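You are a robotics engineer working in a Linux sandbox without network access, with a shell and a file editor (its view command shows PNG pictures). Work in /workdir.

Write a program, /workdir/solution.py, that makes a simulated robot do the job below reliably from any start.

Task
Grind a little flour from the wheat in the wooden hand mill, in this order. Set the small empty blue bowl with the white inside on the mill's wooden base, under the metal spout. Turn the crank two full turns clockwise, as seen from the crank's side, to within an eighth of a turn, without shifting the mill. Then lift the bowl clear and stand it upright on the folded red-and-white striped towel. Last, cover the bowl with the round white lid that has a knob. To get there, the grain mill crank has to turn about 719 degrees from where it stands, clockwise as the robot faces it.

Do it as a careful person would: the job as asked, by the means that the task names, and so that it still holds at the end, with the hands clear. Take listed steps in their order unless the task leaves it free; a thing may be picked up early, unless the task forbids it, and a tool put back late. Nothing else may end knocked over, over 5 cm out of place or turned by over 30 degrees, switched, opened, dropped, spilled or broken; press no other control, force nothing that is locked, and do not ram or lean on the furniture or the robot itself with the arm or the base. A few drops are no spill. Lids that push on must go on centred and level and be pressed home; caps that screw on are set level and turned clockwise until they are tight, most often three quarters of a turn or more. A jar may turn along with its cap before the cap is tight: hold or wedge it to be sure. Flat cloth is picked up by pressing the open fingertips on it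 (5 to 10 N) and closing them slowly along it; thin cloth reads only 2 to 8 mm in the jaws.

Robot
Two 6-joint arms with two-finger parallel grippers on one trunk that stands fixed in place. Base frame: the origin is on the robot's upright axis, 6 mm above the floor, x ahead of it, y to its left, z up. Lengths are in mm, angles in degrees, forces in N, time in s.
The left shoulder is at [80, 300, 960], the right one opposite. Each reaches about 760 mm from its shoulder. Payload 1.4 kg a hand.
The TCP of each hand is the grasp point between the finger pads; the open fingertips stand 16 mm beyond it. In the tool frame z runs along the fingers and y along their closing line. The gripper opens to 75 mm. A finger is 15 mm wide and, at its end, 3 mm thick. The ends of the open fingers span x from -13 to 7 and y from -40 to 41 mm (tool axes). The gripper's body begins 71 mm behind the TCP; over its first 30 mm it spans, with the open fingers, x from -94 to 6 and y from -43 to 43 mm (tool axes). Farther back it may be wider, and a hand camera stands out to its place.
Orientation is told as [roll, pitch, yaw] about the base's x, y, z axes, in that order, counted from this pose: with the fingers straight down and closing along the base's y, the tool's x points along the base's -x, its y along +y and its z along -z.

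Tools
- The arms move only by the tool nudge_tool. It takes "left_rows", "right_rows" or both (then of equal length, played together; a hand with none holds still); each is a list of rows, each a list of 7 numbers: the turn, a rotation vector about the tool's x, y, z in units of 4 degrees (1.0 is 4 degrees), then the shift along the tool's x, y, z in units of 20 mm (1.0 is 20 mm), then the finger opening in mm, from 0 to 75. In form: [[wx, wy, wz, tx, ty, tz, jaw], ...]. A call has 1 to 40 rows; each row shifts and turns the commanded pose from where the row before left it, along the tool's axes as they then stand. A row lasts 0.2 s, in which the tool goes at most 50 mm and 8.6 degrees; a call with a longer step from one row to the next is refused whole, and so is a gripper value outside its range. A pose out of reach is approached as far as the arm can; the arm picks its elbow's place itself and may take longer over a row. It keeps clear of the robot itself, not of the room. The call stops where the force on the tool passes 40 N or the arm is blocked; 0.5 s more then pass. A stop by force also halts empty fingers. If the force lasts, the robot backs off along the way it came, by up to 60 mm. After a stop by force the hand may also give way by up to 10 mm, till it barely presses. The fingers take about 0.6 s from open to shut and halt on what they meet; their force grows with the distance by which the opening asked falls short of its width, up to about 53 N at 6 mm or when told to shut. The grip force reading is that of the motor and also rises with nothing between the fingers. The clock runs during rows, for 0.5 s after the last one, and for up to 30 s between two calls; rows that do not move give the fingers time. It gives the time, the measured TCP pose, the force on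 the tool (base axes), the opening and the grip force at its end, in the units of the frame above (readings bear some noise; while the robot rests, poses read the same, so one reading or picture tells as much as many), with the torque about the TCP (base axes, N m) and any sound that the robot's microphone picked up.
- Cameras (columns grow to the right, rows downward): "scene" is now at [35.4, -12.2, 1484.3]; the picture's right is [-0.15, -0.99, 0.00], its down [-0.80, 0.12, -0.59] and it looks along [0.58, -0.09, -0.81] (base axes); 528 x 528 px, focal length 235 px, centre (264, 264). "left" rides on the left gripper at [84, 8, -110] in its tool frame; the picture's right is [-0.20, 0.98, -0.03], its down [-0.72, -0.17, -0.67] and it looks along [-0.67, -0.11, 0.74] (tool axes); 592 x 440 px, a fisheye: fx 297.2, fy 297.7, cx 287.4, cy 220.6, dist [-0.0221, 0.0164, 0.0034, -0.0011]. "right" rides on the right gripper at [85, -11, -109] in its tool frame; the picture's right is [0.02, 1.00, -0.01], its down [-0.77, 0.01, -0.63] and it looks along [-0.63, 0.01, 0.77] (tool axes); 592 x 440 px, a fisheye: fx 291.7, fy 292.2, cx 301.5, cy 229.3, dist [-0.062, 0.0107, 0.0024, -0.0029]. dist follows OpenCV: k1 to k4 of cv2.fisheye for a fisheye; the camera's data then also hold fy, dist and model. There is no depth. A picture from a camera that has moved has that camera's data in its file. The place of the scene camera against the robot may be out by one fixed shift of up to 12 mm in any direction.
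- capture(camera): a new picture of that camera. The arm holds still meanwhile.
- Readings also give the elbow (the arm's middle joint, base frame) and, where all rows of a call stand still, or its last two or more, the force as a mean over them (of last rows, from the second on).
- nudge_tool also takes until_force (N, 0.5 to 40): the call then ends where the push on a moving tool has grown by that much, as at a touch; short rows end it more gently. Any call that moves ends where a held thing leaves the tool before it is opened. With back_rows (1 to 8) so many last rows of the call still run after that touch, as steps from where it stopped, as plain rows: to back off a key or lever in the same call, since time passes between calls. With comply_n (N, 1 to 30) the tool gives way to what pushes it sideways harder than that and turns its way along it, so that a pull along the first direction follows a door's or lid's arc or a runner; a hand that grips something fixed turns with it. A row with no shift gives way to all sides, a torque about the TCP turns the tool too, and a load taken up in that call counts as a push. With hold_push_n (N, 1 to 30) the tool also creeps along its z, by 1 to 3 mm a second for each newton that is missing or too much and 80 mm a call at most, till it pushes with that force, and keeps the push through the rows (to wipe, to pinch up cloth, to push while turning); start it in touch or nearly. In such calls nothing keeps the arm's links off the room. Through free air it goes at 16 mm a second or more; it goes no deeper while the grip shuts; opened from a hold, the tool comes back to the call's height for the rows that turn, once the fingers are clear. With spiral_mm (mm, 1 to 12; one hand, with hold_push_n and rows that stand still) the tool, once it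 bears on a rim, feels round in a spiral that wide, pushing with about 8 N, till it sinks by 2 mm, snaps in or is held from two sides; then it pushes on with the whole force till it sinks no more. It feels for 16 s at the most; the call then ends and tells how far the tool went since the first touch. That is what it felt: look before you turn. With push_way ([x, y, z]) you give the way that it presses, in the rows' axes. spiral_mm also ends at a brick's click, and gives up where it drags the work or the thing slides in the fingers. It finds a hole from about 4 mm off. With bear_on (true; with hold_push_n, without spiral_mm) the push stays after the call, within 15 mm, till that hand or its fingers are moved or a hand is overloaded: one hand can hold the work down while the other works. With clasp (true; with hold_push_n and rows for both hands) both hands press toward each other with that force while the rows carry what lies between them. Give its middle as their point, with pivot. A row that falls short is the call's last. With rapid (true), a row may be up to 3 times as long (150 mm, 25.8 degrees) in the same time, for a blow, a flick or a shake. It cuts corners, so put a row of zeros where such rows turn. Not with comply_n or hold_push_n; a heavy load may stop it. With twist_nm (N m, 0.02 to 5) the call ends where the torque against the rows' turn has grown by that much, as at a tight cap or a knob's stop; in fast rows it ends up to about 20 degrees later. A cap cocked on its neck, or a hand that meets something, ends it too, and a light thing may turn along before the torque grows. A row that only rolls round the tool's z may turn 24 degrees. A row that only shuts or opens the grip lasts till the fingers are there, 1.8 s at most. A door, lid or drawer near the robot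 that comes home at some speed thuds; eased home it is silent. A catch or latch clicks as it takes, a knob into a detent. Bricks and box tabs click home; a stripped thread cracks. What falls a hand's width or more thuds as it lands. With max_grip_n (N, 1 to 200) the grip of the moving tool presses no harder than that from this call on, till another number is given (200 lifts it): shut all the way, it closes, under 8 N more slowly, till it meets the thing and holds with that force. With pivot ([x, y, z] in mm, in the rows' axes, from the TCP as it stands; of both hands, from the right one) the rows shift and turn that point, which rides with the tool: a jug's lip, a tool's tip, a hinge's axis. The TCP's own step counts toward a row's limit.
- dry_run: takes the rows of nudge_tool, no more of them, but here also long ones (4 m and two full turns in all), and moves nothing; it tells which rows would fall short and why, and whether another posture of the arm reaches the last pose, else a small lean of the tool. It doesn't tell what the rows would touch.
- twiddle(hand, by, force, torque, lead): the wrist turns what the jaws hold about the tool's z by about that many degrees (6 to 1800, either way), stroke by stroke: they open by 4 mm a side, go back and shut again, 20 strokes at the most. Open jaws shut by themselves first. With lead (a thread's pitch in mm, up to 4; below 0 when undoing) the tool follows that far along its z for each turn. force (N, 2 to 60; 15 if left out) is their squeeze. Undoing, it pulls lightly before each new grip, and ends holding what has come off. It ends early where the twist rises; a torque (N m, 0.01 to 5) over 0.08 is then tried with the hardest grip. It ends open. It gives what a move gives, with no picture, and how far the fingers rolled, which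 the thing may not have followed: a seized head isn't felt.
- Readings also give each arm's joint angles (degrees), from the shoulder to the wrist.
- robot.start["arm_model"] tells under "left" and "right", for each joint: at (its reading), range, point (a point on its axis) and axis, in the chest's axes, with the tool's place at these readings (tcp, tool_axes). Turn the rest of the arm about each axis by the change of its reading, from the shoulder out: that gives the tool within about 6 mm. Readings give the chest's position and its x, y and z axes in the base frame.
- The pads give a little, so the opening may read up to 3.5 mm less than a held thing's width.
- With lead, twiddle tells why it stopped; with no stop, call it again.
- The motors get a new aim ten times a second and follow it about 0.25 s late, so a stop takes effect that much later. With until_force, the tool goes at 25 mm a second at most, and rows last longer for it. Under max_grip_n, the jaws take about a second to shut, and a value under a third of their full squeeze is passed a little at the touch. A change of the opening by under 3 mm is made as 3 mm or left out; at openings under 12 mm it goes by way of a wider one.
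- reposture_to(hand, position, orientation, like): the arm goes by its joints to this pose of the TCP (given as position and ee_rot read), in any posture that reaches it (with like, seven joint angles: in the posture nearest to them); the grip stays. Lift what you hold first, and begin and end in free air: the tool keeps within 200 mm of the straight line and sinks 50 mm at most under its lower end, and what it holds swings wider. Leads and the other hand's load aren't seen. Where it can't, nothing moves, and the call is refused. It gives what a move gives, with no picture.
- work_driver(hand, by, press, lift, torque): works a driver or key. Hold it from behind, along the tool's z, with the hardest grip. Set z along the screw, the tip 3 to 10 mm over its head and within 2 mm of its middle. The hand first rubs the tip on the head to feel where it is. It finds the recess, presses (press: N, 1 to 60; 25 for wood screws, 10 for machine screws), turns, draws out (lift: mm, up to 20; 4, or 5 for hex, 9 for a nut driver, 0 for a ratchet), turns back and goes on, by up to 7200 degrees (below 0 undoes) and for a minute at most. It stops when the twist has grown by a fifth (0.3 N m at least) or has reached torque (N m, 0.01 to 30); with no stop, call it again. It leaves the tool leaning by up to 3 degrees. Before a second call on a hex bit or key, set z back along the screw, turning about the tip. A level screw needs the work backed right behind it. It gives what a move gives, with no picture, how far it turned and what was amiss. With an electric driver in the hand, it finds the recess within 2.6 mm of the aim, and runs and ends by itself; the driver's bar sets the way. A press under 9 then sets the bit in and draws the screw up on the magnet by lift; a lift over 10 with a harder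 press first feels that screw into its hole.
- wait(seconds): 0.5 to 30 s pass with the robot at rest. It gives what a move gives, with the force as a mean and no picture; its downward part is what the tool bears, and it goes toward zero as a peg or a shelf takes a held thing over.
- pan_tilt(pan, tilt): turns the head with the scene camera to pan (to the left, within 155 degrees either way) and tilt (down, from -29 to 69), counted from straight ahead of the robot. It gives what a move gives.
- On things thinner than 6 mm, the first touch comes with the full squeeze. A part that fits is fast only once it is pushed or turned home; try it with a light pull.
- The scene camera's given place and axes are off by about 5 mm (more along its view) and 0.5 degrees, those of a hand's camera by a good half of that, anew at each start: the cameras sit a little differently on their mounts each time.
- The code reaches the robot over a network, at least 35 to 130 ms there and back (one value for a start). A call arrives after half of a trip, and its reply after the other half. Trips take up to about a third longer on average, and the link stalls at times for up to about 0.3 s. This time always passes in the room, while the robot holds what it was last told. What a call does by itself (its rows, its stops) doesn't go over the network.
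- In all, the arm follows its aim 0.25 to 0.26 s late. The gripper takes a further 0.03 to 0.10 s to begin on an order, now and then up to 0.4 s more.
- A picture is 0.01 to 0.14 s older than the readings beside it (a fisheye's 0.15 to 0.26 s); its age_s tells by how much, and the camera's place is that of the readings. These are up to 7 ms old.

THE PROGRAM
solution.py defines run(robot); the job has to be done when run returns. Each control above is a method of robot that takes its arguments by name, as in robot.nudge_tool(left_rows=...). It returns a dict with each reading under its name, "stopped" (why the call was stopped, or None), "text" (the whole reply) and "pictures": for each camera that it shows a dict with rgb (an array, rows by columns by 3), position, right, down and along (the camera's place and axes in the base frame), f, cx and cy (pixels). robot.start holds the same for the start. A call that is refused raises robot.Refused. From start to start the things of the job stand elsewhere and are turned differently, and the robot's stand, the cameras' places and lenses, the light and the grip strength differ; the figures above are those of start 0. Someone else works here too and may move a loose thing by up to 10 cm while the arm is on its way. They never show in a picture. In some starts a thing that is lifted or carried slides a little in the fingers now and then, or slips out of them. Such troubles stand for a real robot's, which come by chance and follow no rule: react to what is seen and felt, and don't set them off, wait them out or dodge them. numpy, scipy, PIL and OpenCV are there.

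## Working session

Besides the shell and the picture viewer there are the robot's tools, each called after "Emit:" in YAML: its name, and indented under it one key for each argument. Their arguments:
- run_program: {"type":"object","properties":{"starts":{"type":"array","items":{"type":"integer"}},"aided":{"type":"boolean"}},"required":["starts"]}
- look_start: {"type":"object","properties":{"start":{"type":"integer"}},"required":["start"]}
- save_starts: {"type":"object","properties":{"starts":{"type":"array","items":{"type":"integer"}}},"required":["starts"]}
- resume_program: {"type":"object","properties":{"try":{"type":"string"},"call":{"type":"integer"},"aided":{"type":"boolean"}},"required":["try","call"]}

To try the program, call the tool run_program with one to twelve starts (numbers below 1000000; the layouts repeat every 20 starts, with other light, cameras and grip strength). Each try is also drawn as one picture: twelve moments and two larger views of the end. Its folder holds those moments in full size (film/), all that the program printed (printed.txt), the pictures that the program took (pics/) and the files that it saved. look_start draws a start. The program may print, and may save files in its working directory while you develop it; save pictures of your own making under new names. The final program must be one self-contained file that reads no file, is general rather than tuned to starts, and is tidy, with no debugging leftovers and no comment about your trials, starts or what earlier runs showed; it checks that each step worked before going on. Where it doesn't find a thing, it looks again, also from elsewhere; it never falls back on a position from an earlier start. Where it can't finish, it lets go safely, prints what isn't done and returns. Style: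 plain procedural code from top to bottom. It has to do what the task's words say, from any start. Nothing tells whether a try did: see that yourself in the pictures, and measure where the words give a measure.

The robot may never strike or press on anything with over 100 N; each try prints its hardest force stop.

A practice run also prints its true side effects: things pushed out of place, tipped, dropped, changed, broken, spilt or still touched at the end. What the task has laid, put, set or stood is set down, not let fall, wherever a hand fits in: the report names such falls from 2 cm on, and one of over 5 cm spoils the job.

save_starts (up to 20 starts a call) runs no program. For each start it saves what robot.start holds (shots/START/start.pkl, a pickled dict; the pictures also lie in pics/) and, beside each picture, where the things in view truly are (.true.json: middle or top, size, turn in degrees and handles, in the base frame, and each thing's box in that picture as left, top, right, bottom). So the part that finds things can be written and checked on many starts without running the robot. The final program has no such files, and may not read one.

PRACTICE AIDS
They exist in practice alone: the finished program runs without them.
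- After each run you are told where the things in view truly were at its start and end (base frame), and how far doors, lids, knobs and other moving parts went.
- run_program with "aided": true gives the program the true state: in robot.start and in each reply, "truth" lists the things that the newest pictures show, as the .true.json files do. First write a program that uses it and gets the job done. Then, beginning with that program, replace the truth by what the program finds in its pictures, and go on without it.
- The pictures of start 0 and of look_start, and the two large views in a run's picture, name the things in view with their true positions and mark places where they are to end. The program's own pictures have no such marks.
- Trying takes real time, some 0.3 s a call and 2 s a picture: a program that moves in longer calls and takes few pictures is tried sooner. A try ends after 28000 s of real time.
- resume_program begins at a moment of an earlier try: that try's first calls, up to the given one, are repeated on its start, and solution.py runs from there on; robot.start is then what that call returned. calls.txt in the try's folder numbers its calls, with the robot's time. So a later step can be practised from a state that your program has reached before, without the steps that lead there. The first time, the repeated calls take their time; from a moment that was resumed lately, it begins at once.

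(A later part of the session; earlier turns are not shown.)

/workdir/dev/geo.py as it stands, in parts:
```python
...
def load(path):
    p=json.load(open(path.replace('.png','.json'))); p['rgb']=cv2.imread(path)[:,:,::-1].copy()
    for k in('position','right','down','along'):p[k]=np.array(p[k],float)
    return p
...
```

Emit:
run_program:
  starts: [15605,16702,17806,18917,20009,21116,22214]

```text
start 15605: the program ran to its end; ended at 361 s after 170 calls; force stops 0; side effects: none; picture: runs/020_start15605/film.png
truly, at the start (base frame, mm): prep bowl middle [431.0, 240.0, 984.0], turned -1.0 degrees; grain mill's tray top [559.0, 66.0, 983.0], turned -164.0 degrees; grain mill crank middle [504.0, -137.0, 1114.0], turned to 0.6 degrees (shut 0.0, open 360.0); folded tea towel middle [615.0, 251.0, 965.0]; cereal dispenser lid middle [513.0, 453.0, 980.0], turned 47.0 degrees; rolling pin drawer middle [626.0, -229.0, 774.0], slid to 0.0 (shut 0.0, open 428.0); whisk middle [503.0, 501.0, 782.0], turned 5.0 degrees; baking tool drawer middle [510.0, 503.0, 776.0], slid to 45.6 (shut 0.0, open 428.0); pastry brush middle [466.0, 562.0, 761.0], turned 5.0 degrees; wooden spoon middle [513.0, 436.0, 760.0], turned 6.0 degrees; spatula middle [473.0, 626.0, 761.0], turned 6.0 degrees; grain mill middle [577.0, 5.0, 1095.0], turned -164.0 degrees; spatula middle [466.0, 696.0, 761.0], turned 6.0 degrees
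truly, at the end (base frame, mm): prep bowl middle [624.0, 252.0, 994.0], turned 5.0 degrees; grain mill's tray top [559.0, 66.0, 983.0], turned -164.0 degrees; grain mill crank middle [504.0, -137.0, 1118.0], turned to 717.0 degrees (shut 0.0, open 360.0); folded tea towel middle [616.0, 251.0, 964.0]; cereal dispenser lid middle [624.0, 251.0, 1045.0], turned 24.0 degrees; whisk middle [503.0, 501.0, 782.0], turned 5.0 degrees; wooden spoon middle [513.0, 436.0, 760.0], turned 6.0 degrees; baking tool drawer middle [510.0, 503.0, 776.0], slid to 45.6 (shut 0.0, open 428.0)
truly, parts that move: grain mill crank turns from 0 (shut) to 360 (open) degrees: 0.6 at the start, 0.6 to 717 on the way, 717 at the end; rolling pin drawer slides from 0 (shut) to 428 (open) mm: 0 at the start, 0 to 0 on the way, 0 at the end; baking tool drawer slides from 0 (shut) to 428 (open) mm: 45.6 at the start, 45.6 to 45.6 on the way, 45.6 at the end
The flour is ground, and the bowl stands covered on the towel.

start 16702: the program ran to its end; ended at 387 s after 178 calls; force stops 0; side effects: none; picture: runs/020_start16702/film.png
truly, at the start (base frame, mm): prep bowl middle [510.0, 27.0, 872.0], turned 106.0 degrees; grain mill's tray top [646.0, -53.0, 871.0], turned 176.0 degrees; grain mill crank middle [541.0, -204.0, 986.0], turned to 0.7 degrees (shut 0.0, open 360.0); folded tea towel middle [660.0, 119.0, 856.0]; cereal dispenser lid middle [585.0, 257.0, 869.0], turned 97.0 degrees; rolling pin middle [510.0, -312.0, 695.0], turned -84.0 degrees; grain mill middle [642.0, -109.0, 970.0], turned 176.0 degrees; baking tool drawer middle [611.0, 210.0, 690.0], slid to 0.0 (shut 0.0, open 374.0); juice glass middle [704.0, 297.0, 893.0], turned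 119.0 degrees; cutting board middle [638.0, -243.0, 678.0], turned -85.0 degrees; rolling pin drawer middle [634.0, -439.0, 689.0], slid to 48.7 (shut 0.0, open 374.0); orange half middle [762.0, 420.0, 871.0], turned 110.0 degrees; side plate middle [750.0, 452.0, 858.0], turned 110.0 degrees; orange half middle [738.0, 484.0, 871.0], turned 110.0 degrees; walnut middle [804.0, 183.0, 867.0], turned -66.0 degrees; walnut middle [823.0, 209.0, 867.0], turned 174.0 degrees
truly, at the end (base frame, mm): prep bowl middle [667.0, 118.0, 882.0], turned 91.0 degrees; grain mill's tray top [646.0, -53.0, 871.0], turned 176.0 degrees; grain mill crank middle [541.0, -204.0, 990.0], turned to 716.2 degrees (shut 0.0, open 360.0); folded tea towel middle [661.0, 119.0, 855.0]; cereal dispenser lid middle [669.0, 118.0, 926.0], turned 85.0 degrees
truly, parts that move: grain mill crank turns from 0 (shut) to 360 (open) degrees: 0.7 at the start, 0.7 to 716.2 on the way, 716.2 at the end; baking tool drawer slides from 0 (shut) to 374 (open) mm: 0 at the start, 0 to 0 on the way, 0 at the end; rolling pin drawer slides from 0 (shut) to 374 (open) mm: 48.7 at the start, 48.7 to 48.7 on the way, 48.7 at the end; cookie cutter drawer slides from 0 (shut) to 374 (open) mm: 71.4 at the start, 71.4 to 71.4 on the way, 71.4 at the end
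The flour is ground, and the bowl stands covered on the towel.

start 17806: the program ran to its end; ended at 448 s after 219 calls; force stops 0; side effects: none; picture: runs/020_start17806/film.png
truly, at the start (base frame, mm): prep bowl middle [553.0, 207.0, 897.0], turned 82.0 degrees; grain mill's tray top [672.0, 95.0, 896.0], turned 171.0 degrees; grain mill crank middle [548.0, -51.0, 1016.0], turned to 0.6 degrees (shut 0.0, open 360.0); folded tea towel middle [721.0, 250.0, 880.0]; cereal dispenser lid middle [554.0, 368.0, 893.0], turned 71.0 degrees; rolling pin drawer middle [638.0, -299.0, 706.0], slid to 0.0 (shut 0.0, open 390.0); whisk middle [648.0, 375.0, 713.0], turned -5.0 degrees; wooden spoon middle [646.0, 315.0, 693.0], turned -4.0 degrees; baking tool drawer middle [654.0, 375.0, 707.0], slid to 42.1 (shut 0.0, open 390.0); pastry brush middle [625.0, 436.0, 695.0], turned -6.0 degrees; probe thermometer middle [740.0, -433.0, 881.0], turned 68.0 degrees; spatula middle [641.0, 492.0, 694.0], turned -4.0 degrees; thermometer button middle [709.0, -509.0, 890.0], slid to -0.0 (shut 0.0, open 3.0); grain mill middle [662.0, 38.0, 999.0], turned 171.0 degrees; juice glass middle [775.0, 450.0, 917.0], turned 58.0 degrees; spatula middle [647.0, 555.0, 694.0], turned -5.0 degrees
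truly, at the end (base frame, mm): prep bowl middle [727.0, 256.0, 906.0], turned 95.0 degrees; grain mill's tray top [672.0, 95.0, 896.0], turned 171.0 degrees; grain mill crank middle [548.0, -50.0, 1024.0], turned to 711.2 degrees (shut 0.0, open 360.0); folded tea towel middle [722.0, 250.0, 879.0]; cereal dispenser lid middle [730.0, 256.0, 952.0], turned 60.0 degrees
truly, parts that move: grain mill crank turns from 0 (shut) to 360 (open) degrees: 0.6 at the start, 0.6 to 711.2 on the way, 711.2 at the end; rolling pin drawer slides from 0 (shut) to 390 (open) mm: 0 at the start, 0 to 0 on the way, 0 at the end; baking tool drawer slides from 0 (shut) to 390 (open) mm: 42.1 at the start, 42.1 to 42.1 on the way, 42.1 at the end; thermometer button slides from 0 (shut) to 3 (open) mm: -0 at the start, -0 to -0 on the way, -0 at the end
The flour is ground, and the bowl stands covered on the towel.

start 18917: the program ran to its end; ended at 397 s after 180 calls; force stops 0; side effects: none; picture: runs/020_start18917/film.png
truly, at the start (base frame, mm): prep bowl middle [572.0, 165.0, 893.0], turned 78.0 degrees; grain mill's tray top [699.0, 70.0, 892.0], turned 171.0 degrees; grain mill crank middle [578.0, -77.0, 1011.0], turned to 0.6 degrees (shut 0.0, open 360.0); folded tea towel middle [728.0, 234.0, 876.0]; cereal dispenser lid middle [573.0, 318.0, 889.0], turned 105.0 degrees; rolling pin middle [538.0, -41.0, 708.0], turned -85.0 degrees; rolling pin drawer middle [670.0, -176.0, 703.0], slid to 56.1 (shut 0.0, open 388.0); baking tool drawer middle [673.0, 496.0, 704.0], slid to 0.0 (shut 0.0, open 388.0); grain mill middle [690.0, 13.0, 994.0], turned 171.0 degrees; cutting board middle [681.0, 27.0, 691.0], turned -86.0 degrees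; probe thermometer middle [805.0, -296.0, 877.0], turned 143.0 degrees
truly, at the end (base frame, mm): prep bowl middle [721.0, 240.0, 902.0], turned 72.0 degrees; grain mill's tray top [699.0, 70.0, 892.0], turned 171.0 degrees; grain mill crank middle [578.0, -77.0, 1017.0], turned to 713.3 degrees (shut 0.0, open 360.0); folded tea towel middle [729.0, 234.0, 875.0]; cereal dispenser lid middle [720.0, 240.0, 948.0], turned 99.0 degrees
truly, parts that move: grain mill crank turns from 0 (shut) to 360 (open) degrees: 0.6 at the start, 0.6 to 713.3 on the way, 713.3 at the end; rolling pin drawer slides from 0 (shut) to 388 (open) mm: 56.1 at the start, 56.1 to 56.1 on the way, 56.1 at the end; baking tool drawer slides from 0 (shut) to 388 (open) mm: 0 at the start, 0 to 0 on the way, 0 at the end; thermometer button slides from 0 (shut) to 3 (open) mm: -0 at the start, -0 to -0 on the way, -0 at the end
The flour is ground, and the bowl stands covered on the towel.

start 20009: the program ran to its end; ended at 355 s after 166 calls; force stops 0; side effects: none; picture: runs/020_start20009/film.png
truly, at the start (base frame, mm): prep bowl middle [421.0, -278.0, 994.0], turned 71.0 degrees; grain mill's tray top [528.0, -402.0, 993.0], turned -176.0 degrees; grain mill crank middle [433.0, -589.0, 1124.0], turned to 0.6 degrees (shut 0.0, open 360.0); folded tea towel middle [601.0, -216.0, 975.0]; cereal dispenser lid middle [444.0, 1.0, 990.0], turned -40.0 degrees; grain mill middle [532.0, -465.0, 1106.0], turned -176.0 degrees; orange half middle [720.0, 215.0, 995.0], turned 114.0 degrees
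truly, at the end (base frame, mm): prep bowl middle [606.0, -212.0, 1005.0], turned 90.0 degrees; grain mill's tray top [528.0, -402.0, 993.0], turned -176.0 degrees; grain mill crank middle [433.0, -588.0, 1130.0], turned to 714.0 degrees (shut 0.0, open 360.0); folded tea towel middle [601.0, -216.0, 975.0]; cereal dispenser lid middle [607.0, -213.0, 1055.0], turned -72.0 degrees; grain mill middle [532.0, -465.0, 1106.0], turned -176.0 degrees
truly, parts that move: grain mill crank turns from 0 (shut) to 360 (open) degrees: 0.6 at the start, 0.3 to 714 on the way, 714 at the end; baking tool drawer slides from 0 (shut) to 427 (open) mm: 0 at the start, 0 to 0 on the way, 0 at the end; rolling pin drawer slides from 0 (shut) to 427 (open) mm: 0 at the start, 0 to 0 on the way, 0 at the end; thermometer button slides from 0 (shut) to 3 (open) mm: -0 at the start, -0 to -0 on the way, -0 at the end
The flour is ground, and the bowl stands covered on the towel.

start 21116: the program ran to its end; ended at 419 s after 189 calls; force stops 0; side effects: none; picture: runs/020_start21116/film.png
truly, at the start (base frame, mm): prep bowl middle [560.0, -300.0, 889.0], turned 61.0 degrees; grain mill's tray top [576.0, -443.0, 888.0], turned 146.0 degrees; folded tea towel middle [719.0, -356.0, 872.0]; cereal dispenser lid middle [662.0, -182.0, 885.0], turned 35.0 degrees; grain mill middle [544.0, -490.0, 989.0], turned 146.0 degrees; rolling pin drawer middle [424.0, -646.0, 701.0], slid to 0.0 (shut 0.0, open 383.0)
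truly, at the end (base frame, mm): prep bowl middle [716.0, -351.0, 898.0], turned 50.0 degrees; grain mill's tray top [576.0, -443.0, 888.0], turned 146.0 degrees; grain mill crank middle [406.0, -523.0, 1012.0], turned to 712.7 degrees (shut 0.0, open 360.0); folded tea towel middle [719.0, -356.0, 871.0]; cereal dispenser lid middle [711.0, -351.0, 943.0], turned 22.0 degrees; grain mill middle [544.0, -490.0, 989.0], turned 146.0 degrees
truly, parts that move: rolling pin drawer slides from 0 (shut) to 383 (open) mm: 0 at the start, 0 to 0 on the way, 0 at the end; grain mill crank turns from 0 (shut) to 360 (open) degrees: 0.6 at the start, 0.6 to 712.7 on the way, 712.7 at the end; baking tool drawer slides from 0 (shut) to 383 (open) mm: 0 at the start, 0 to 0 on the way, 0 at the end; thermometer button slides from 0 (shut) to 3 (open) mm: -0 at the start, -0 to -0 on the way, -0 at the end
The right arm stopped: stopped in row 6 (right hand): the held thing left the tool; the commanded pose is now the measured one
The flour is ground, and the bowl stands covered on the towel.

start 22214: the program ran to its end; ended at 441 s after 209 calls; force stops 0; side effects: none; picture: runs/020_start22214/film.png
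truly, at the start (base frame, mm): prep bowl middle [485.0, 60.0, 972.0], turned 77.0 degrees; grain mill's tray top [582.0, -71.0, 972.0], turned 177.0 degrees; grain mill crank middle [467.0, -242.0, 1101.0], turned to 0.6 degrees (shut 0.0, open 360.0); folded tea towel middle [667.0, 108.0, 954.0]; cereal dispenser lid middle [545.0, 345.0, 969.0], turned 17.0 degrees; whisk middle [571.0, 363.0, 772.0], turned -4.0 degrees; wooden spoon middle [570.0, 299.0, 752.0], turned -4.0 degrees; baking tool drawer middle [578.0, 364.0, 768.0], slid to 57.8 (shut 0.0, open 420.0); rolling pin drawer middle [515.0, -360.0, 767.0], slid to 66.3 (shut 0.0, open 420.0); pastry brush middle [545.0, 429.0, 754.0], turned -5.0 degrees; rolling pin middle [396.0, -193.0, 772.0], turned -94.0 degrees; grain mill middle [579.0, -134.0, 1082.0], turned 177.0 degrees; juice glass middle [734.0, 283.0, 992.0], turned 118.0 degrees; spatula middle [562.0, 490.0, 753.0], turned -4.0 degrees
truly, at the end (base frame, mm): prep bowl middle [664.0, 112.0, 983.0], turned 62.0 degrees; grain mill's tray top [582.0, -71.0, 972.0], turned 177.0 degrees; grain mill crank middle [467.0, -242.0, 1102.0], turned to 719.8 degrees (shut 0.0, open 360.0); folded tea towel middle [668.0, 107.0, 954.0]; cereal dispenser lid middle [660.0, 114.0, 1033.0], turned -4.0 degrees; rolling pin middle [396.0, -193.0, 772.0], turned -94.0 degrees; grain mill middle [579.0, -134.0, 1082.0], turned 177.0 degrees; rolling pin drawer middle [515.0, -360.0, 767.0], slid to 66.3 (shut 0.0, open 420.0); whisk middle [571.0, 363.0, 772.0], turned -4.0 degrees
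truly, parts that move: grain mill crank turns from 0 (shut) to 360 (open) degrees: 0.6 at the start, 0.6 to 719.8 on the way, 719.8 at the end; baking tool drawer slides from 0 (shut) to 420 (open) mm: 57.8 at the start, 57.8 to 57.8 on the way, 57.8 at the end; rolling pin drawer slides from 0 (shut) to 420 (open) mm: 66.3 at the start, 66.3 to 66.3 on the way, 66.3 at the end
The flour is ground, and the bowl stands covered on the towel.
```

```bash
cd /workdir && cat > dev/scenes.py <<'E'
import cv2,glob,sys,numpy as np,json
rows=[]
for R in sys.argv[1:]:
    R,_,c=R.partition(':'); P=np.array(eval(c),float)
    F=sorted(glob.glob(f'runs/{R}/pics/*scene.png'))[1:]; T=[]
    print(R,[f.split('/')[-1][:-4].replace('_scene','S').replace('_left','l').replace('_right','r') for f in sorted(glob.glob(f'runs/{R}/pics/*.png'))])
    for f in F:
        j=json.load(open(f[:-4]+'.json')); d=P-j['position']; z=d@j['along']
        u=(j['cx']+j['f']*(d@j['right'])/z,j['cy']+j['f']*(d@j['down'])/z)
        t=cv2.resize(cv2.getRectSubPix(cv2.imread(f),(190,120),u),None,fx=2,fy=2,interpolation=cv2.INTER_CUBIC)
        cv2.putText(t,R[9:]+' '+f.split('/')[-1][:3],(3,14),0,.5,(0,255,255),1); T.append(t)
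    while len(T)%4: T.append(T[0]*0)
    rows+=[np.hstack(T[i:i+4]) for i in range(0,len(T),4)]
cv2.imwrite('dev/t.jpg',np.vstack(rows))
E
python dev/scenes.py 020_start21116:620,-350,900 020_start17806:640,190,910 020_start22214:580,100,980
```

```text
020_start21116 ['000l', '000r', '000S', '006S', '010r', '014r', '026r', '030r', '043S', '047r', '050r', '051S', '054r', '066r', '076r', '087r', '095r', '105r', '115r', '125r', '133S', '136r', '140r', '151r', '154r', '166S', '169r', '172r', '190S', '193r', '197r', '209r', '214r', '221S']
020_start17806 ['000l', '000r', '000S', '006S', '010l', '014l', '028l', '031l', '045S', '049l', '052l', '053S', '056l', '067l', '078l', '088l', '099l', '109l', '117l', '127l', '138S', '141l', '145l', '156l', '161l', '175S', '179l', '182l', '194l', '198l', '203l', '216S', '219l', '222l', '236l', '241l', '252S']
020_start22214 ['000l', '000r', '000S', '006S', '010r', '014r', '024r', '029r', '036r', '050S', '054r', '059r', '071r', '077r', '089S', '092r', '096r', '097S', '100r', '108r', '117r', '127r', '136r', '144r', '154r', '163r', '172S', '176l', '179l', '194l', '199l', '211S', '215l', '218l', '231l', '234l', '243S']
```

View /workdir/dev/t.jpg

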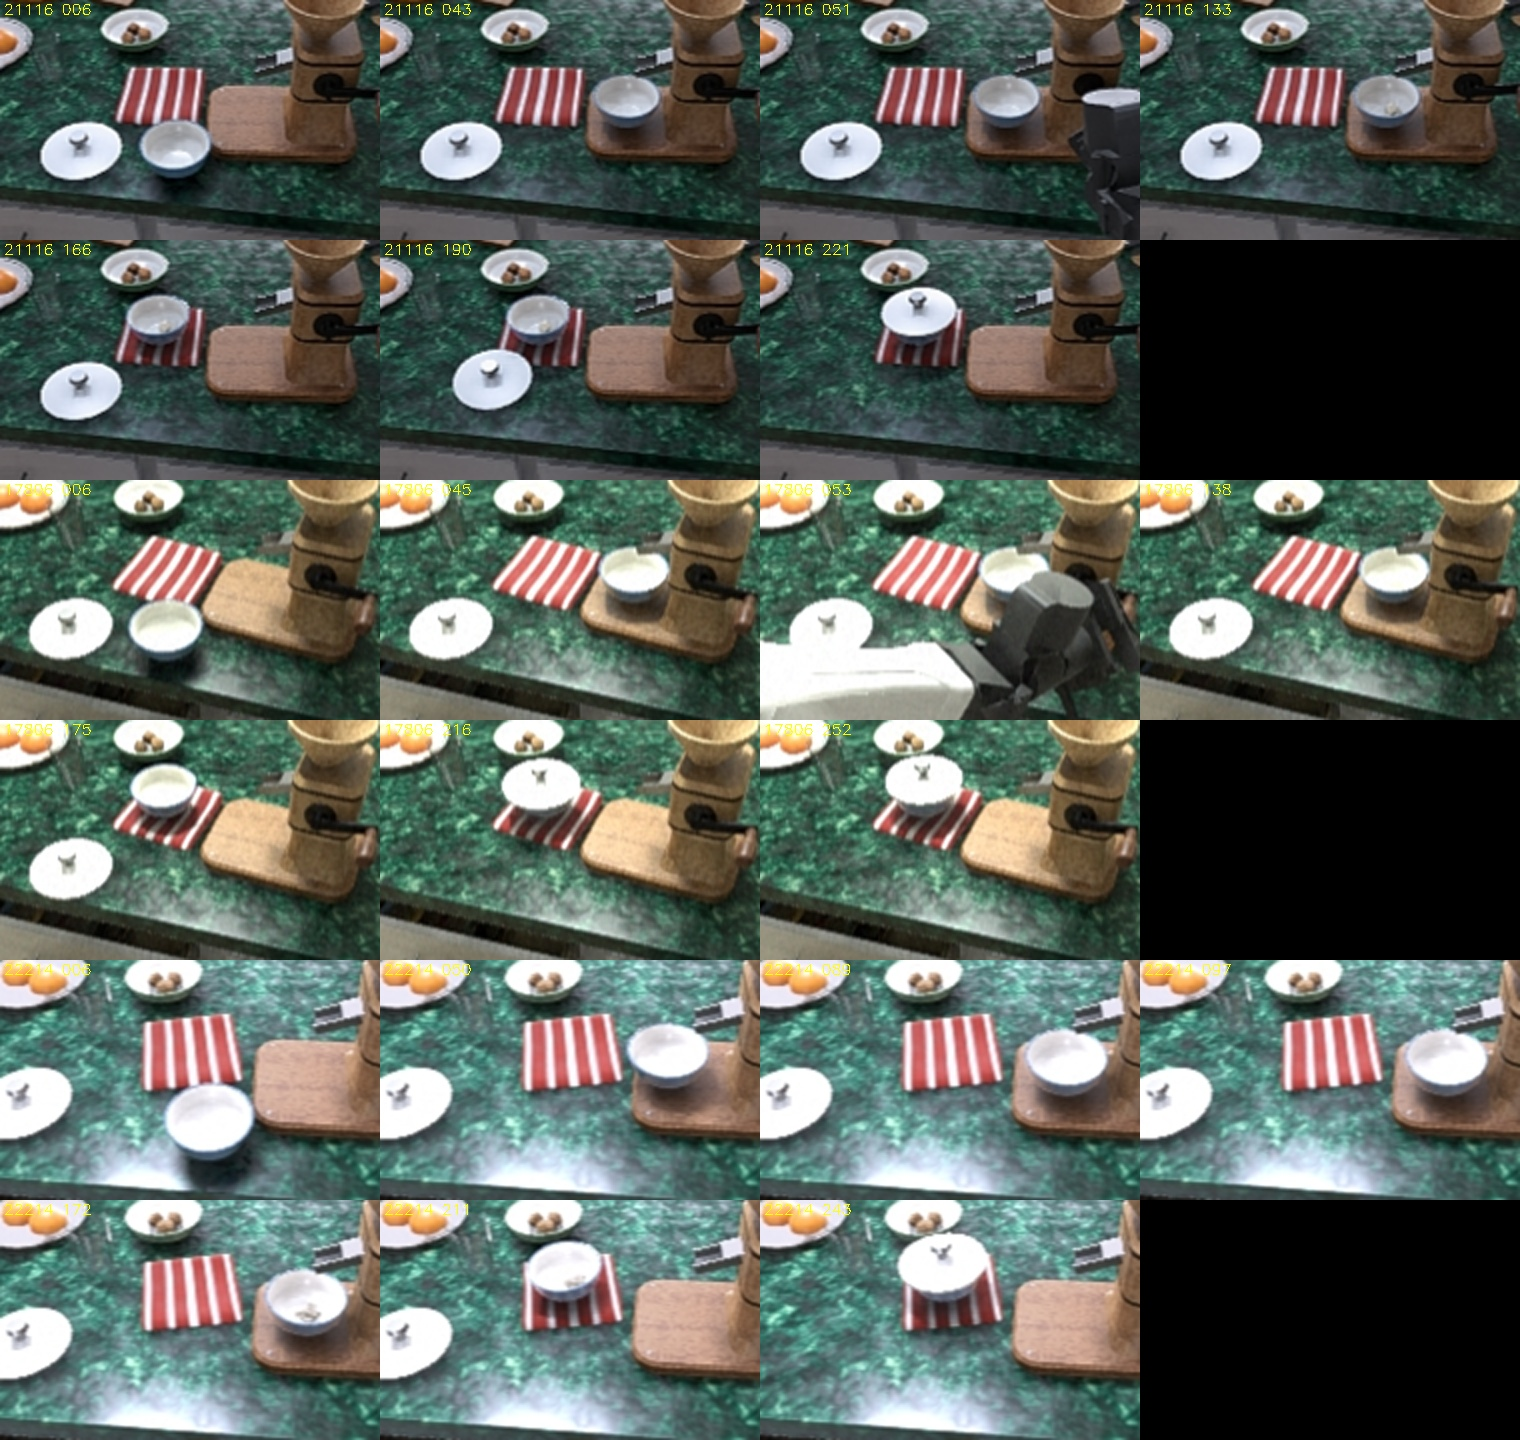

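```bash
cd /workdir && cmp solution.py solution_020.py && python -c "
import cv2,numpy as np
P='runs/020_start22214/pics/'
H=[cv2.imread(P+f+'_right.png')[::-1,::-1] for f in ('024','029','036','071','077','059')]
cv2.imwrite('dev/t.jpg',cv2.resize(np.vstack([np.hstack(H[:3]),np.hstack(H[3:])]),None,fx=.85,fy=.85,interpolation=cv2.INTER_AREA))
"; sed -n 14,46p runs/020_start22214/calls.txt | tr '\n' ';'
```

```text
14 54.5 s nudge_tool;15 55.9 s nudge_tool;16 57.1 s nudge_tool;17 59.7 s nudge_tool;18 60.8 s wait;19 60.9 s capture;20 66.8 s nudge_tool;21 67.6 s nudge_tool;22 68.7 s wait;23 68.8 s capture;24 73.2 s nudge_tool;25 74.2 s nudge_tool;26 75.0 s nudge_tool;27 75.8 s nudge_tool;28 76.9 s wait;29 77.0 s capture;30 81.3 s nudge_tool;31 82.3 s nudge_tool;32 83.3 s nudge_tool;33 84.3 s nudge_tool;34 85.4 s nudge_tool;35 86.4 s nudge_tool;36 87.2 s nudge_tool;37 88.6 s nudge_tool;38 90.6 s nudge_tool;39 97.8 s nudge_tool;40 97.9 s capture;41 109.2 s nudge_tool;42 110.3 s wait;43 110.4 s capture;44 113.5 s nudge_tool;45 114.3 s nudge_tool;46 115.4 s wait;
```

View /workdir/dev/t.jpg

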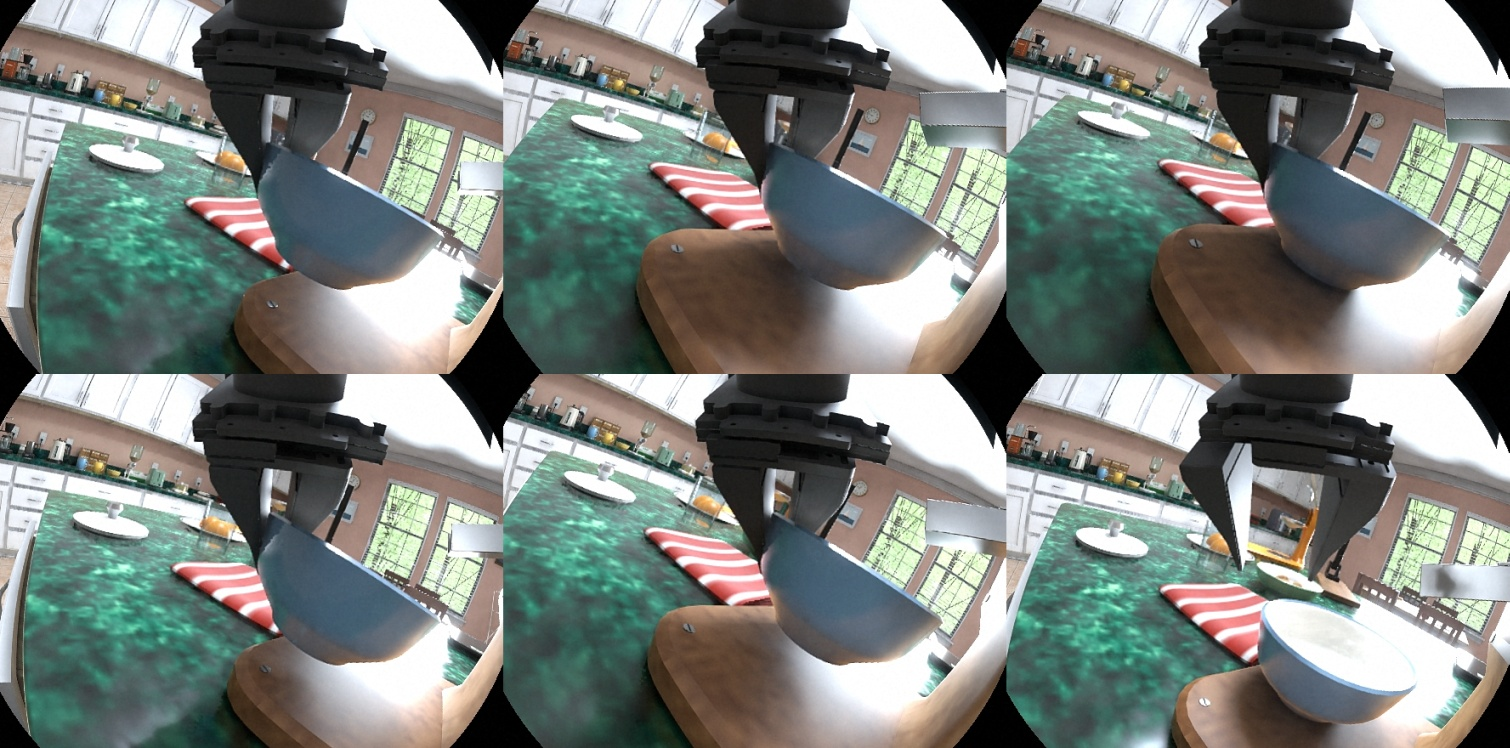

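Emit:
run_program:
  starts: [23300,24401,25503,26604,27707,28815,29919]

```text
start 23300: the program ran to its end; ended at 366 s after 177 calls; force stops 0; side effects: none; picture: runs/021_start23300/film.png
truly, at the start (base frame, mm): prep bowl middle [455.0, -54.0, 859.0], turned 75.0 degrees; grain mill's tray top [567.0, -159.0, 858.0], turned 177.0 degrees; grain mill crank middle [464.0, -310.0, 972.0], turned to 0.7 degrees (shut 0.0, open 360.0); folded tea towel middle [604.0, 2.0, 842.0]; cereal dispenser lid middle [484.0, 170.0, 855.0], turned 4.0 degrees; rolling pin middle [420.0, -289.0, 682.0], turned -92.0 degrees; grain mill middle [564.0, -214.0, 956.0], turned 177.0 degrees; baking tool drawer middle [587.0, 210.0, 677.0], slid to 0.0 (shut 0.0, open 373.0); orange half middle [703.0, 382.0, 857.0], turned 108.0 degrees; side plate middle [715.0, 347.0, 845.0], turned 108.0 degrees; rolling pin drawer middle [524.0, -433.0, 676.0], slid to 39.4 (shut 0.0, open 373.0); orange half middle [726.0, 313.0, 857.0], turned 108.0 degrees; juice glass middle [700.0, 166.0, 874.0], turned 136.0 degrees; cutting board middle [557.0, -240.0, 665.0], turned -93.0 degrees; walnut middle [769.0, 70.0, 853.0], turned -133.0 degrees
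truly, at the end (base frame, mm): prep bowl middle [610.0, 6.0, 868.0], turned 72.0 degrees; grain mill's tray top [567.0, -159.0, 858.0], turned 177.0 degrees; grain mill crank middle [464.0, -310.0, 976.0], turned to 715.9 degrees (shut 0.0, open 360.0); folded tea towel middle [604.0, 2.0, 842.0]; cereal dispenser lid middle [611.0, 3.0, 912.0], turned -9.0 degrees; grain mill middle [564.0, -214.0, 956.0], turned 177.0 degrees; rolling pin middle [420.0, -289.0, 682.0], turned -92.0 degrees
truly, parts that move: grain mill crank turns from 0 (shut) to 360 (open) degrees: 0.7 at the start, 0.7 to 715.9 on the way, 715.9 at the end; baking tool drawer slides from 0 (shut) to 373 (open) mm: 0 at the start, 0 to 0 on the way, 0 at the end; rolling pin drawer slides from 0 (shut) to 373 (open) mm: 39.4 at the start, 39.4 to 39.4 on the way, 39.4 at the end; cookie cutter drawer slides from 0 (shut) to 373 (open) mm: 55.5 at the start, 55.5 to 55.5 on the way, 55.5 at the end
The flour is ground, and the bowl stands covered on the towel.

start 24401: the program ran to its end; ended at 422 s after 188 calls; force stops 0; side effects: none; picture: runs/021_start24401/film.png
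truly, at the start (base frame, mm): prep bowl middle [434.0, -500.0, 983.0], turned 32.0 degrees; grain mill crank middle [240.0, -675.0, 1111.0], turned to 0.6 degrees (shut 0.0, open 360.0); folded tea towel middle [610.0, -564.0, 965.0]; cereal dispenser lid middle [520.0, -384.0, 980.0], turned 44.0 degrees; baking tool drawer middle [666.0, -351.0, 779.0], slid to 0.0 (shut 0.0, open 420.0)
truly, at the end (base frame, mm): prep bowl middle [618.0, -560.0, 994.0], turned 92.0 degrees; grain mill's tray top [446.0, -664.0, 982.0], turned 124.0 degrees; grain mill crank middle [240.0, -675.0, 1117.0], turned to 714.3 degrees (shut 0.0, open 360.0); folded tea towel middle [610.0, -564.0, 964.0]; cereal dispenser lid middle [613.0, -560.0, 1043.0], turned 31.0 degrees
truly, parts that move: grain mill crank turns from 0 (shut) to 360 (open) degrees: 0.6 at the start, 0.6 to 714.3 on the way, 714.3 at the end; baking tool drawer slides from 0 (shut) to 420 (open) mm: 0 at the start, 0 to 0 on the way, 0 at the end; rolling pin drawer slides from 0 (shut) to 420 (open) mm: 0 at the start, 0 to 0 on the way, 0 at the end
The right arm stopped: stopped in row 4 (right hand): the held thing left the tool; the commanded pose is now the measured one
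The flour is ground, and the bowl stands covered on the towel.

start 25503: the program ran to its end; ended at 429 s after 186 calls; force stops 0; side effects: none; picture: runs/021_start25503/film.png
truly, at the start (base frame, mm): prep bowl middle [587.0, -130.0, 881.0], turned 104.0 degrees; grain mill's tray top [692.0, -227.0, 880.0], turned -165.0 degrees; grain mill crank middle [643.0, -406.0, 997.0], turned to 0.6 degrees (shut 0.0, open 360.0); folded tea towel middle [735.0, -56.0, 864.0]; cereal dispenser lid middle [581.0, 1.0, 878.0], turned 93.0 degrees; spatula middle [599.0, 348.0, 683.0], turned 6.0 degrees; spatula middle [605.0, 287.0, 683.0], turned 6.0 degrees; pastry brush middle [599.0, 230.0, 684.0], turned 5.0 degrees; whisk middle [633.0, 176.0, 703.0], turned 5.0 degrees; grain mill middle [707.0, -281.0, 980.0], turned -165.0 degrees; baking tool drawer middle [639.0, 178.0, 697.0], slid to 35.4 (shut 0.0, open 379.0); orange half middle [756.0, 330.0, 881.0], turned 148.0 degrees; wooden spoon middle [642.0, 118.0, 683.0], turned 6.0 degrees; side plate middle [786.0, 310.0, 866.0], turned 147.0 degrees; juice glass middle [770.0, 155.0, 903.0], turned 122.0 degrees; orange half middle [814.0, 292.0, 880.0], turned 147.0 degrees
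truly, at the end (base frame, mm): prep bowl middle [728.0, -56.0, 890.0], turned 134.0 degrees; grain mill's tray top [692.0, -227.0, 880.0], turned -165.0 degrees; grain mill crank middle [642.0, -405.0, 1009.0], turned to 705.5 degrees (shut 0.0, open 360.0); folded tea towel middle [736.0, -56.0, 864.0]; cereal dispenser lid middle [727.0, -53.0, 935.0], turned 81.0 degrees
truly, parts that move: grain mill crank turns from 0 (shut) to 360 (open) degrees: 0.6 at the start, 0.6 to 705.5 on the way, 705.5 at the end; baking tool drawer slides from 0 (shut) to 379 (open) mm: 35.4 at the start, 35.4 to 35.4 on the way, 35.4 at the end; rolling pin drawer slides from 0 (shut) to 379 (open) mm: 0 at the start, 0 to 0 on the way, 0 at the end; thermometer button slides from 0 (shut) to 3 (open) mm: -0 at the start, -0 to -0 on the way, -0 at the end
The flour is ground, and the bowl stands covered on the towel.

start 26604: the program ran to its end; ended at 394 s after 179 calls; force stops 0; side effects: none; picture: runs/021_start26604/film.png
truly, at the start (base frame, mm): prep bowl middle [533.0, 205.0, 874.0], turned 93.0 degrees; grain mill's tray top [631.0, 97.0, 873.0], turned -167.0 degrees; grain mill crank middle [576.0, -80.0, 990.0], turned to 0.7 degrees (shut 0.0, open 360.0); folded tea towel middle [685.0, 268.0, 858.0]; cereal dispenser lid middle [526.0, 431.0, 871.0], turned 66.0 degrees; juice glass middle [699.0, 442.0, 893.0], turned 128.0 degrees; rolling pin drawer middle [662.0, -167.0, 689.0], slid to 0.0 (shut 0.0, open 378.0); baking tool drawer middle [635.0, 486.0, 690.0], slid to 0.0 (shut 0.0, open 378.0); grain mill middle [644.0, 43.0, 973.0], turned -167.0 degrees; walnut middle [824.0, 358.0, 869.0], turned -118.0 degrees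; walnut middle [842.0, 331.0, 869.0], turned 2.0 degrees; nut bowl middle [841.0, 349.0, 870.0], turned 152.0 degrees
truly, at the end (base frame, mm): prep bowl middle [698.0, 267.0, 884.0], turned 110.0 degrees; grain mill's tray top [631.0, 97.0, 873.0], turned -167.0 degrees; grain mill crank middle [576.0, -79.0, 995.0], turned to 713.7 degrees (shut 0.0, open 360.0); folded tea towel middle [686.0, 268.0, 857.0]; cereal dispenser lid middle [700.0, 263.0, 928.0], turned 45.0 degrees
truly, parts that move: grain mill crank turns from 0 (shut) to 360 (open) degrees: 0.7 at the start, 0.7 to 713.7 on the way, 713.7 at the end; rolling pin drawer slides from 0 (shut) to 378 (open) mm: 0 at the start, 0 to 0 on the way, 0 at the end; baking tool drawer slides from 0 (shut) to 378 (open) mm: 0 at the start, 0 to 0 on the way, 0 at the end; thermometer button slides from 0 (shut) to 3 (open) mm: -0 at the start, -0 to -0 on the way, -0 at the end; cookie cutter drawer slides from 0 (shut) to 378 (open) mm: 0 at the start, 0 to 0 on the way, 0 at the end
The flour is ground, and the bowl stands covered on the towel.

start 27707: the program ran to its end; ended at 368 s after 166 calls; force stops 0; side effects: none; picture: runs/021_start27707/film.png
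truly, at the start (base frame, mm): prep bowl middle [564.0, -61.0, 875.0], turned 78.0 degrees; grain mill's tray top [664.0, -181.0, 874.0], turned 160.0 degrees; grain mill crank middle [519.0, -297.0, 990.0], turned to 0.7 degrees (shut 0.0, open 360.0); folded tea towel middle [714.0, -10.0, 859.0]; cereal dispenser lid middle [586.0, 164.0, 872.0], turned -112.0 degrees; grain mill middle [644.0, -234.0, 974.0], turned 160.0 degrees; spatula middle [654.0, 298.0, 678.0], turned -4.0 degrees; spatula middle [650.0, 237.0, 678.0], turned -4.0 degrees; pastry brush middle [634.0, 183.0, 680.0], turned -5.0 degrees; whisk middle [657.0, 123.0, 698.0], turned -5.0 degrees; baking tool drawer middle [662.0, 124.0, 692.0], slid to 27.7 (shut 0.0, open 377.0); juice glass middle [770.0, 166.0, 892.0], turned 79.0 degrees; wooden spoon middle [655.0, 66.0, 678.0], turned -4.0 degrees; rolling pin drawer middle [636.0, -527.0, 690.0], slid to 0.0 (shut 0.0, open 377.0)
truly, at the end (base frame, mm): prep bowl middle [710.0, -1.0, 885.0], turned 93.0 degrees; grain mill's tray top [664.0, -181.0, 874.0], turned 160.0 degrees; grain mill crank middle [519.0, -297.0, 989.0], turned to 722.3 degrees (shut 0.0, open 360.0); folded tea towel middle [714.0, -10.0, 858.0]; cereal dispenser lid middle [702.0, -2.0, 929.0], turned -125.0 degrees; grain mill middle [644.0, -234.0, 974.0], turned 160.0 degrees
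truly, parts that move: grain mill crank turns from 0 (shut) to 360 (open) degrees: 0.7 at the start, 0.7 to 722.3 on the way, 722.3 at the end; baking tool drawer slides from 0 (shut) to 377 (open) mm: 27.7 at the start, 27.7 to 27.7 on the way, 27.7 at the end; rolling pin drawer slides from 0 (shut) to 377 (open) mm: 0 at the start, 0 to 0 on the way, 0 at the end
The flour is ground, and the bowl stands covered on the towel.

start 28815: the program ran to its end; ended at 372 s after 170 calls; force stops 0; side effects: none; picture: runs/021_start28815/film.png
truly, at the start (base frame, mm): prep bowl middle [460.0, -236.0, 1009.0], turned 72.0 degrees; grain mill's tray top [580.0, -370.0, 1008.0], turned 177.0 degrees; grain mill crank middle [460.0, -546.0, 1142.0], turned to 0.6 degrees (shut 0.0, open 360.0); folded tea towel middle [659.0, -196.0, 990.0]; cereal dispenser lid middle [492.0, -81.0, 1006.0], turned 64.0 degrees; grain mill middle [576.0, -434.0, 1123.0], turned 177.0 degrees; spatula middle [548.0, 186.0, 783.0], turned -7.0 degrees; spatula middle [539.0, 116.0, 783.0], turned -6.0 degrees; pastry brush middle [518.0, 54.0, 784.0], turned -8.0 degrees; whisk middle [542.0, -16.0, 804.0], turned -7.0 degrees
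truly, at the end (base frame, mm): prep bowl middle [651.0, -190.0, 1020.0], turned 95.0 degrees; grain mill's tray top [580.0, -370.0, 1008.0], turned 177.0 degrees; grain mill crank middle [460.0, -546.0, 1147.0], turned to 714.9 degrees (shut 0.0, open 360.0); folded tea towel middle [659.0, -196.0, 990.0]; cereal dispenser lid middle [648.0, -190.0, 1071.0], turned 49.0 degrees; grain mill middle [576.0, -434.0, 1123.0], turned 177.0 degrees
truly, parts that move: grain mill crank turns from 0 (shut) to 360 (open) degrees: 0.6 at the start, 0.4 to 714.9 on the way, 714.9 at the end; baking tool drawer slides from 0 (shut) to 434 (open) mm: 86.2 at the start, 86.2 to 86.2 on the way, 86.2 at the end; rolling pin drawer slides from 0 (shut) to 434 (open) mm: 0 at the start, 0 to 0 on the way, 0 at the end
The flour is ground, and the bowl stands covered on the towel.

start 29919: the program ran to its end; ended at 599 s after 295 calls; force stops 0; side effects: none; picture: runs/021_start29919/film.png
truly, at the start (base frame, mm): prep bowl middle [509.0, 61.0, 1015.0], turned 79.0 degrees; grain mill's tray top [660.0, -106.0, 1014.0], turned -174.0 degrees; grain mill crank middle [572.0, -300.0, 1147.0], turned to 0.6 degrees (shut 0.0, open 360.0); folded tea towel middle [682.0, 82.0, 996.0]; cereal dispenser lid middle [523.0, 305.0, 1011.0], turned -9.0 degrees; rolling pin drawer middle [655.0, -466.0, 802.0], slid to 0.0 (shut 0.0, open 435.0); grain mill middle [667.0, -170.0, 1128.0], turned -174.0 degrees
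truly, at the end (base frame, mm): prep bowl middle [655.0, 79.0, 1025.0], turned 93.0 degrees; grain mill's tray top [660.0, -106.0, 1014.0], turned -174.0 degrees; grain mill crank middle [572.0, -300.0, 1151.0], turned to 717.0 degrees (shut 0.0, open 360.0); folded tea towel middle [682.0, 82.0, 995.0]; cereal dispenser lid middle [664.0, 47.0, 1075.0], turned -28.0 degrees; baking tool drawer middle [587.0, 283.0, 803.0], slid to 0.0 (shut 0.0, open 435.0); grain mill middle [667.0, -170.0, 1128.0], turned -174.0 degrees
truly, parts that move: grain mill crank turns from 0 (shut) to 360 (open) degrees: 0.6 at the start, 0.6 to 717 on the way, 717 at the end; rolling pin drawer slides from 0 (shut) to 435 (open) mm: 0 at the start, 0 to 0 on the way, 0 at the end; baking tool drawer slides from 0 (shut) to 435 (open) mm: 0 at the start, 0 to 0 on the way, 0 at the end
Not done: covering the bowl.
```

```bash
cd /workdir && python dev/scenes.py 021_start29919:620,100,1020
```

```text
021_start29919 ['000l', '000r', '000S', '006S', '010r', '015r', '026r', '030r', '041S', '045r', '049r', '050S', '053r', '065r', '075r', '086r', '097r', '108r', '117r', '128r', '138S', '143r', '146r', '156r', '159r', '162r', '172S', '175l', '179l', '188l', '191l', '202S', '205l', '208l', '220l', '233S', '236l', '242l', '249l', '261l', '274S', '277l', '280l', '291l', '302S', '305l', '308l', '320l', '332S']
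```

View /workdir/dev/t.jpg

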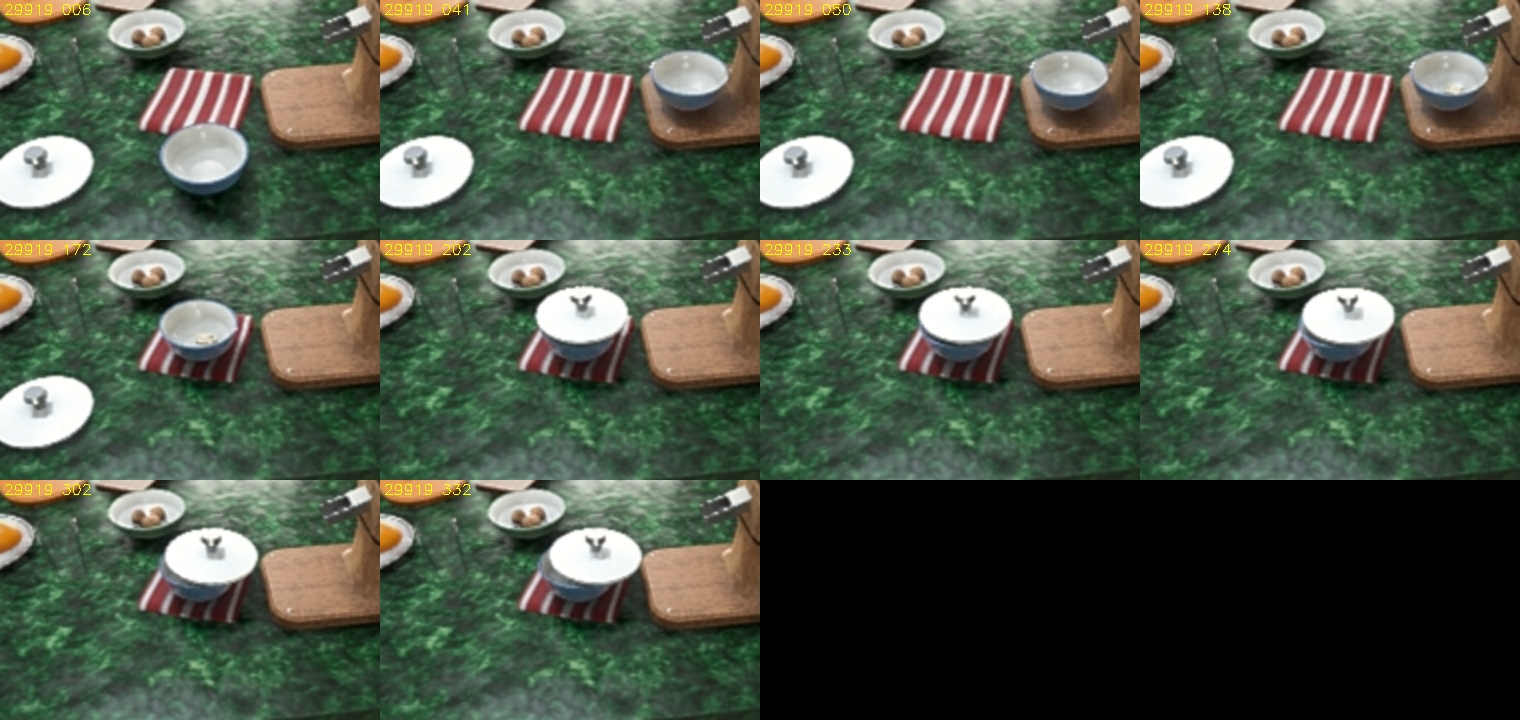

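```bash
cd /workdir && python -c "
import cv2,numpy as np
P='runs/021_start29919/pics/'
N=('188','191','208','220','249','261','291','308','320')
H=[cv2.putText(cv2.imread(P+f+'_left.png')[::-1,::-1].copy(),f,(3,20),0,.7,(0,255,255),2) for f in N]
cv2.imwrite('dev/t.jpg',cv2.resize(np.vstack([np.hstack(H[i:i+3]) for i in (0,3,6)]),None,fx=.85,fy=.85,interpolation=cv2.INTER_AREA))
"; cat runs/021_start29919/pics/220_left.json; sed -n 170,205p runs/021_start29919/calls.txt | tr '\n' ';'
```

```text
{"position": [496.6, 130.6, 1106.1], "right": [0.4071, 0.9131, 0.0259], "down": [-0.2835, 0.0993, 0.9539], "along": [0.8683, -0.3956, 0.2992], "f": 289.8, "cx": 289.9, "cy": 217.0, "fy": 290.3, "dist": [-0.036, 0.0174, 0.0018, -0.0021], "model": "fisheye", "age_s": 0.246}170 389.9 s nudge_tool;171 390.1 s capture;172 398.0 s nudge_tool;173 399.1 s wait;174 399.2 s capture;175 402.5 s nudge_tool;176 403.7 s wait;177 403.8 s capture;178 406.9 s nudge_tool;179 408.9 s nudge_tool;180 410.0 s nudge_tool;181 410.8 s nudge_tool;182 413.2 s nudge_tool;183 414.6 s nudge_tool;184 415.6 s nudge_tool;185 416.9 s nudge_tool;186 418.1 s nudge_tool;187 419.2 s wait;188 419.4 s capture;189 422.3 s wait;190 423.6 s nudge_tool;191 424.8 s nudge_tool;192 425.8 s nudge_tool;193 426.9 s nudge_tool;194 427.9 s nudge_tool;195 428.9 s nudge_tool;196 429.7 s nudge_tool;197 431.1 s nudge_tool;198 433.1 s nudge_tool;199 438.8 s nudge_tool;200 438.9 s capture;201 446.8 s nudge_tool;202 448.0 s wait;203 448.1 s capture;204 451.3 s nudge_tool;205 452.3 s nudge_tool;
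```

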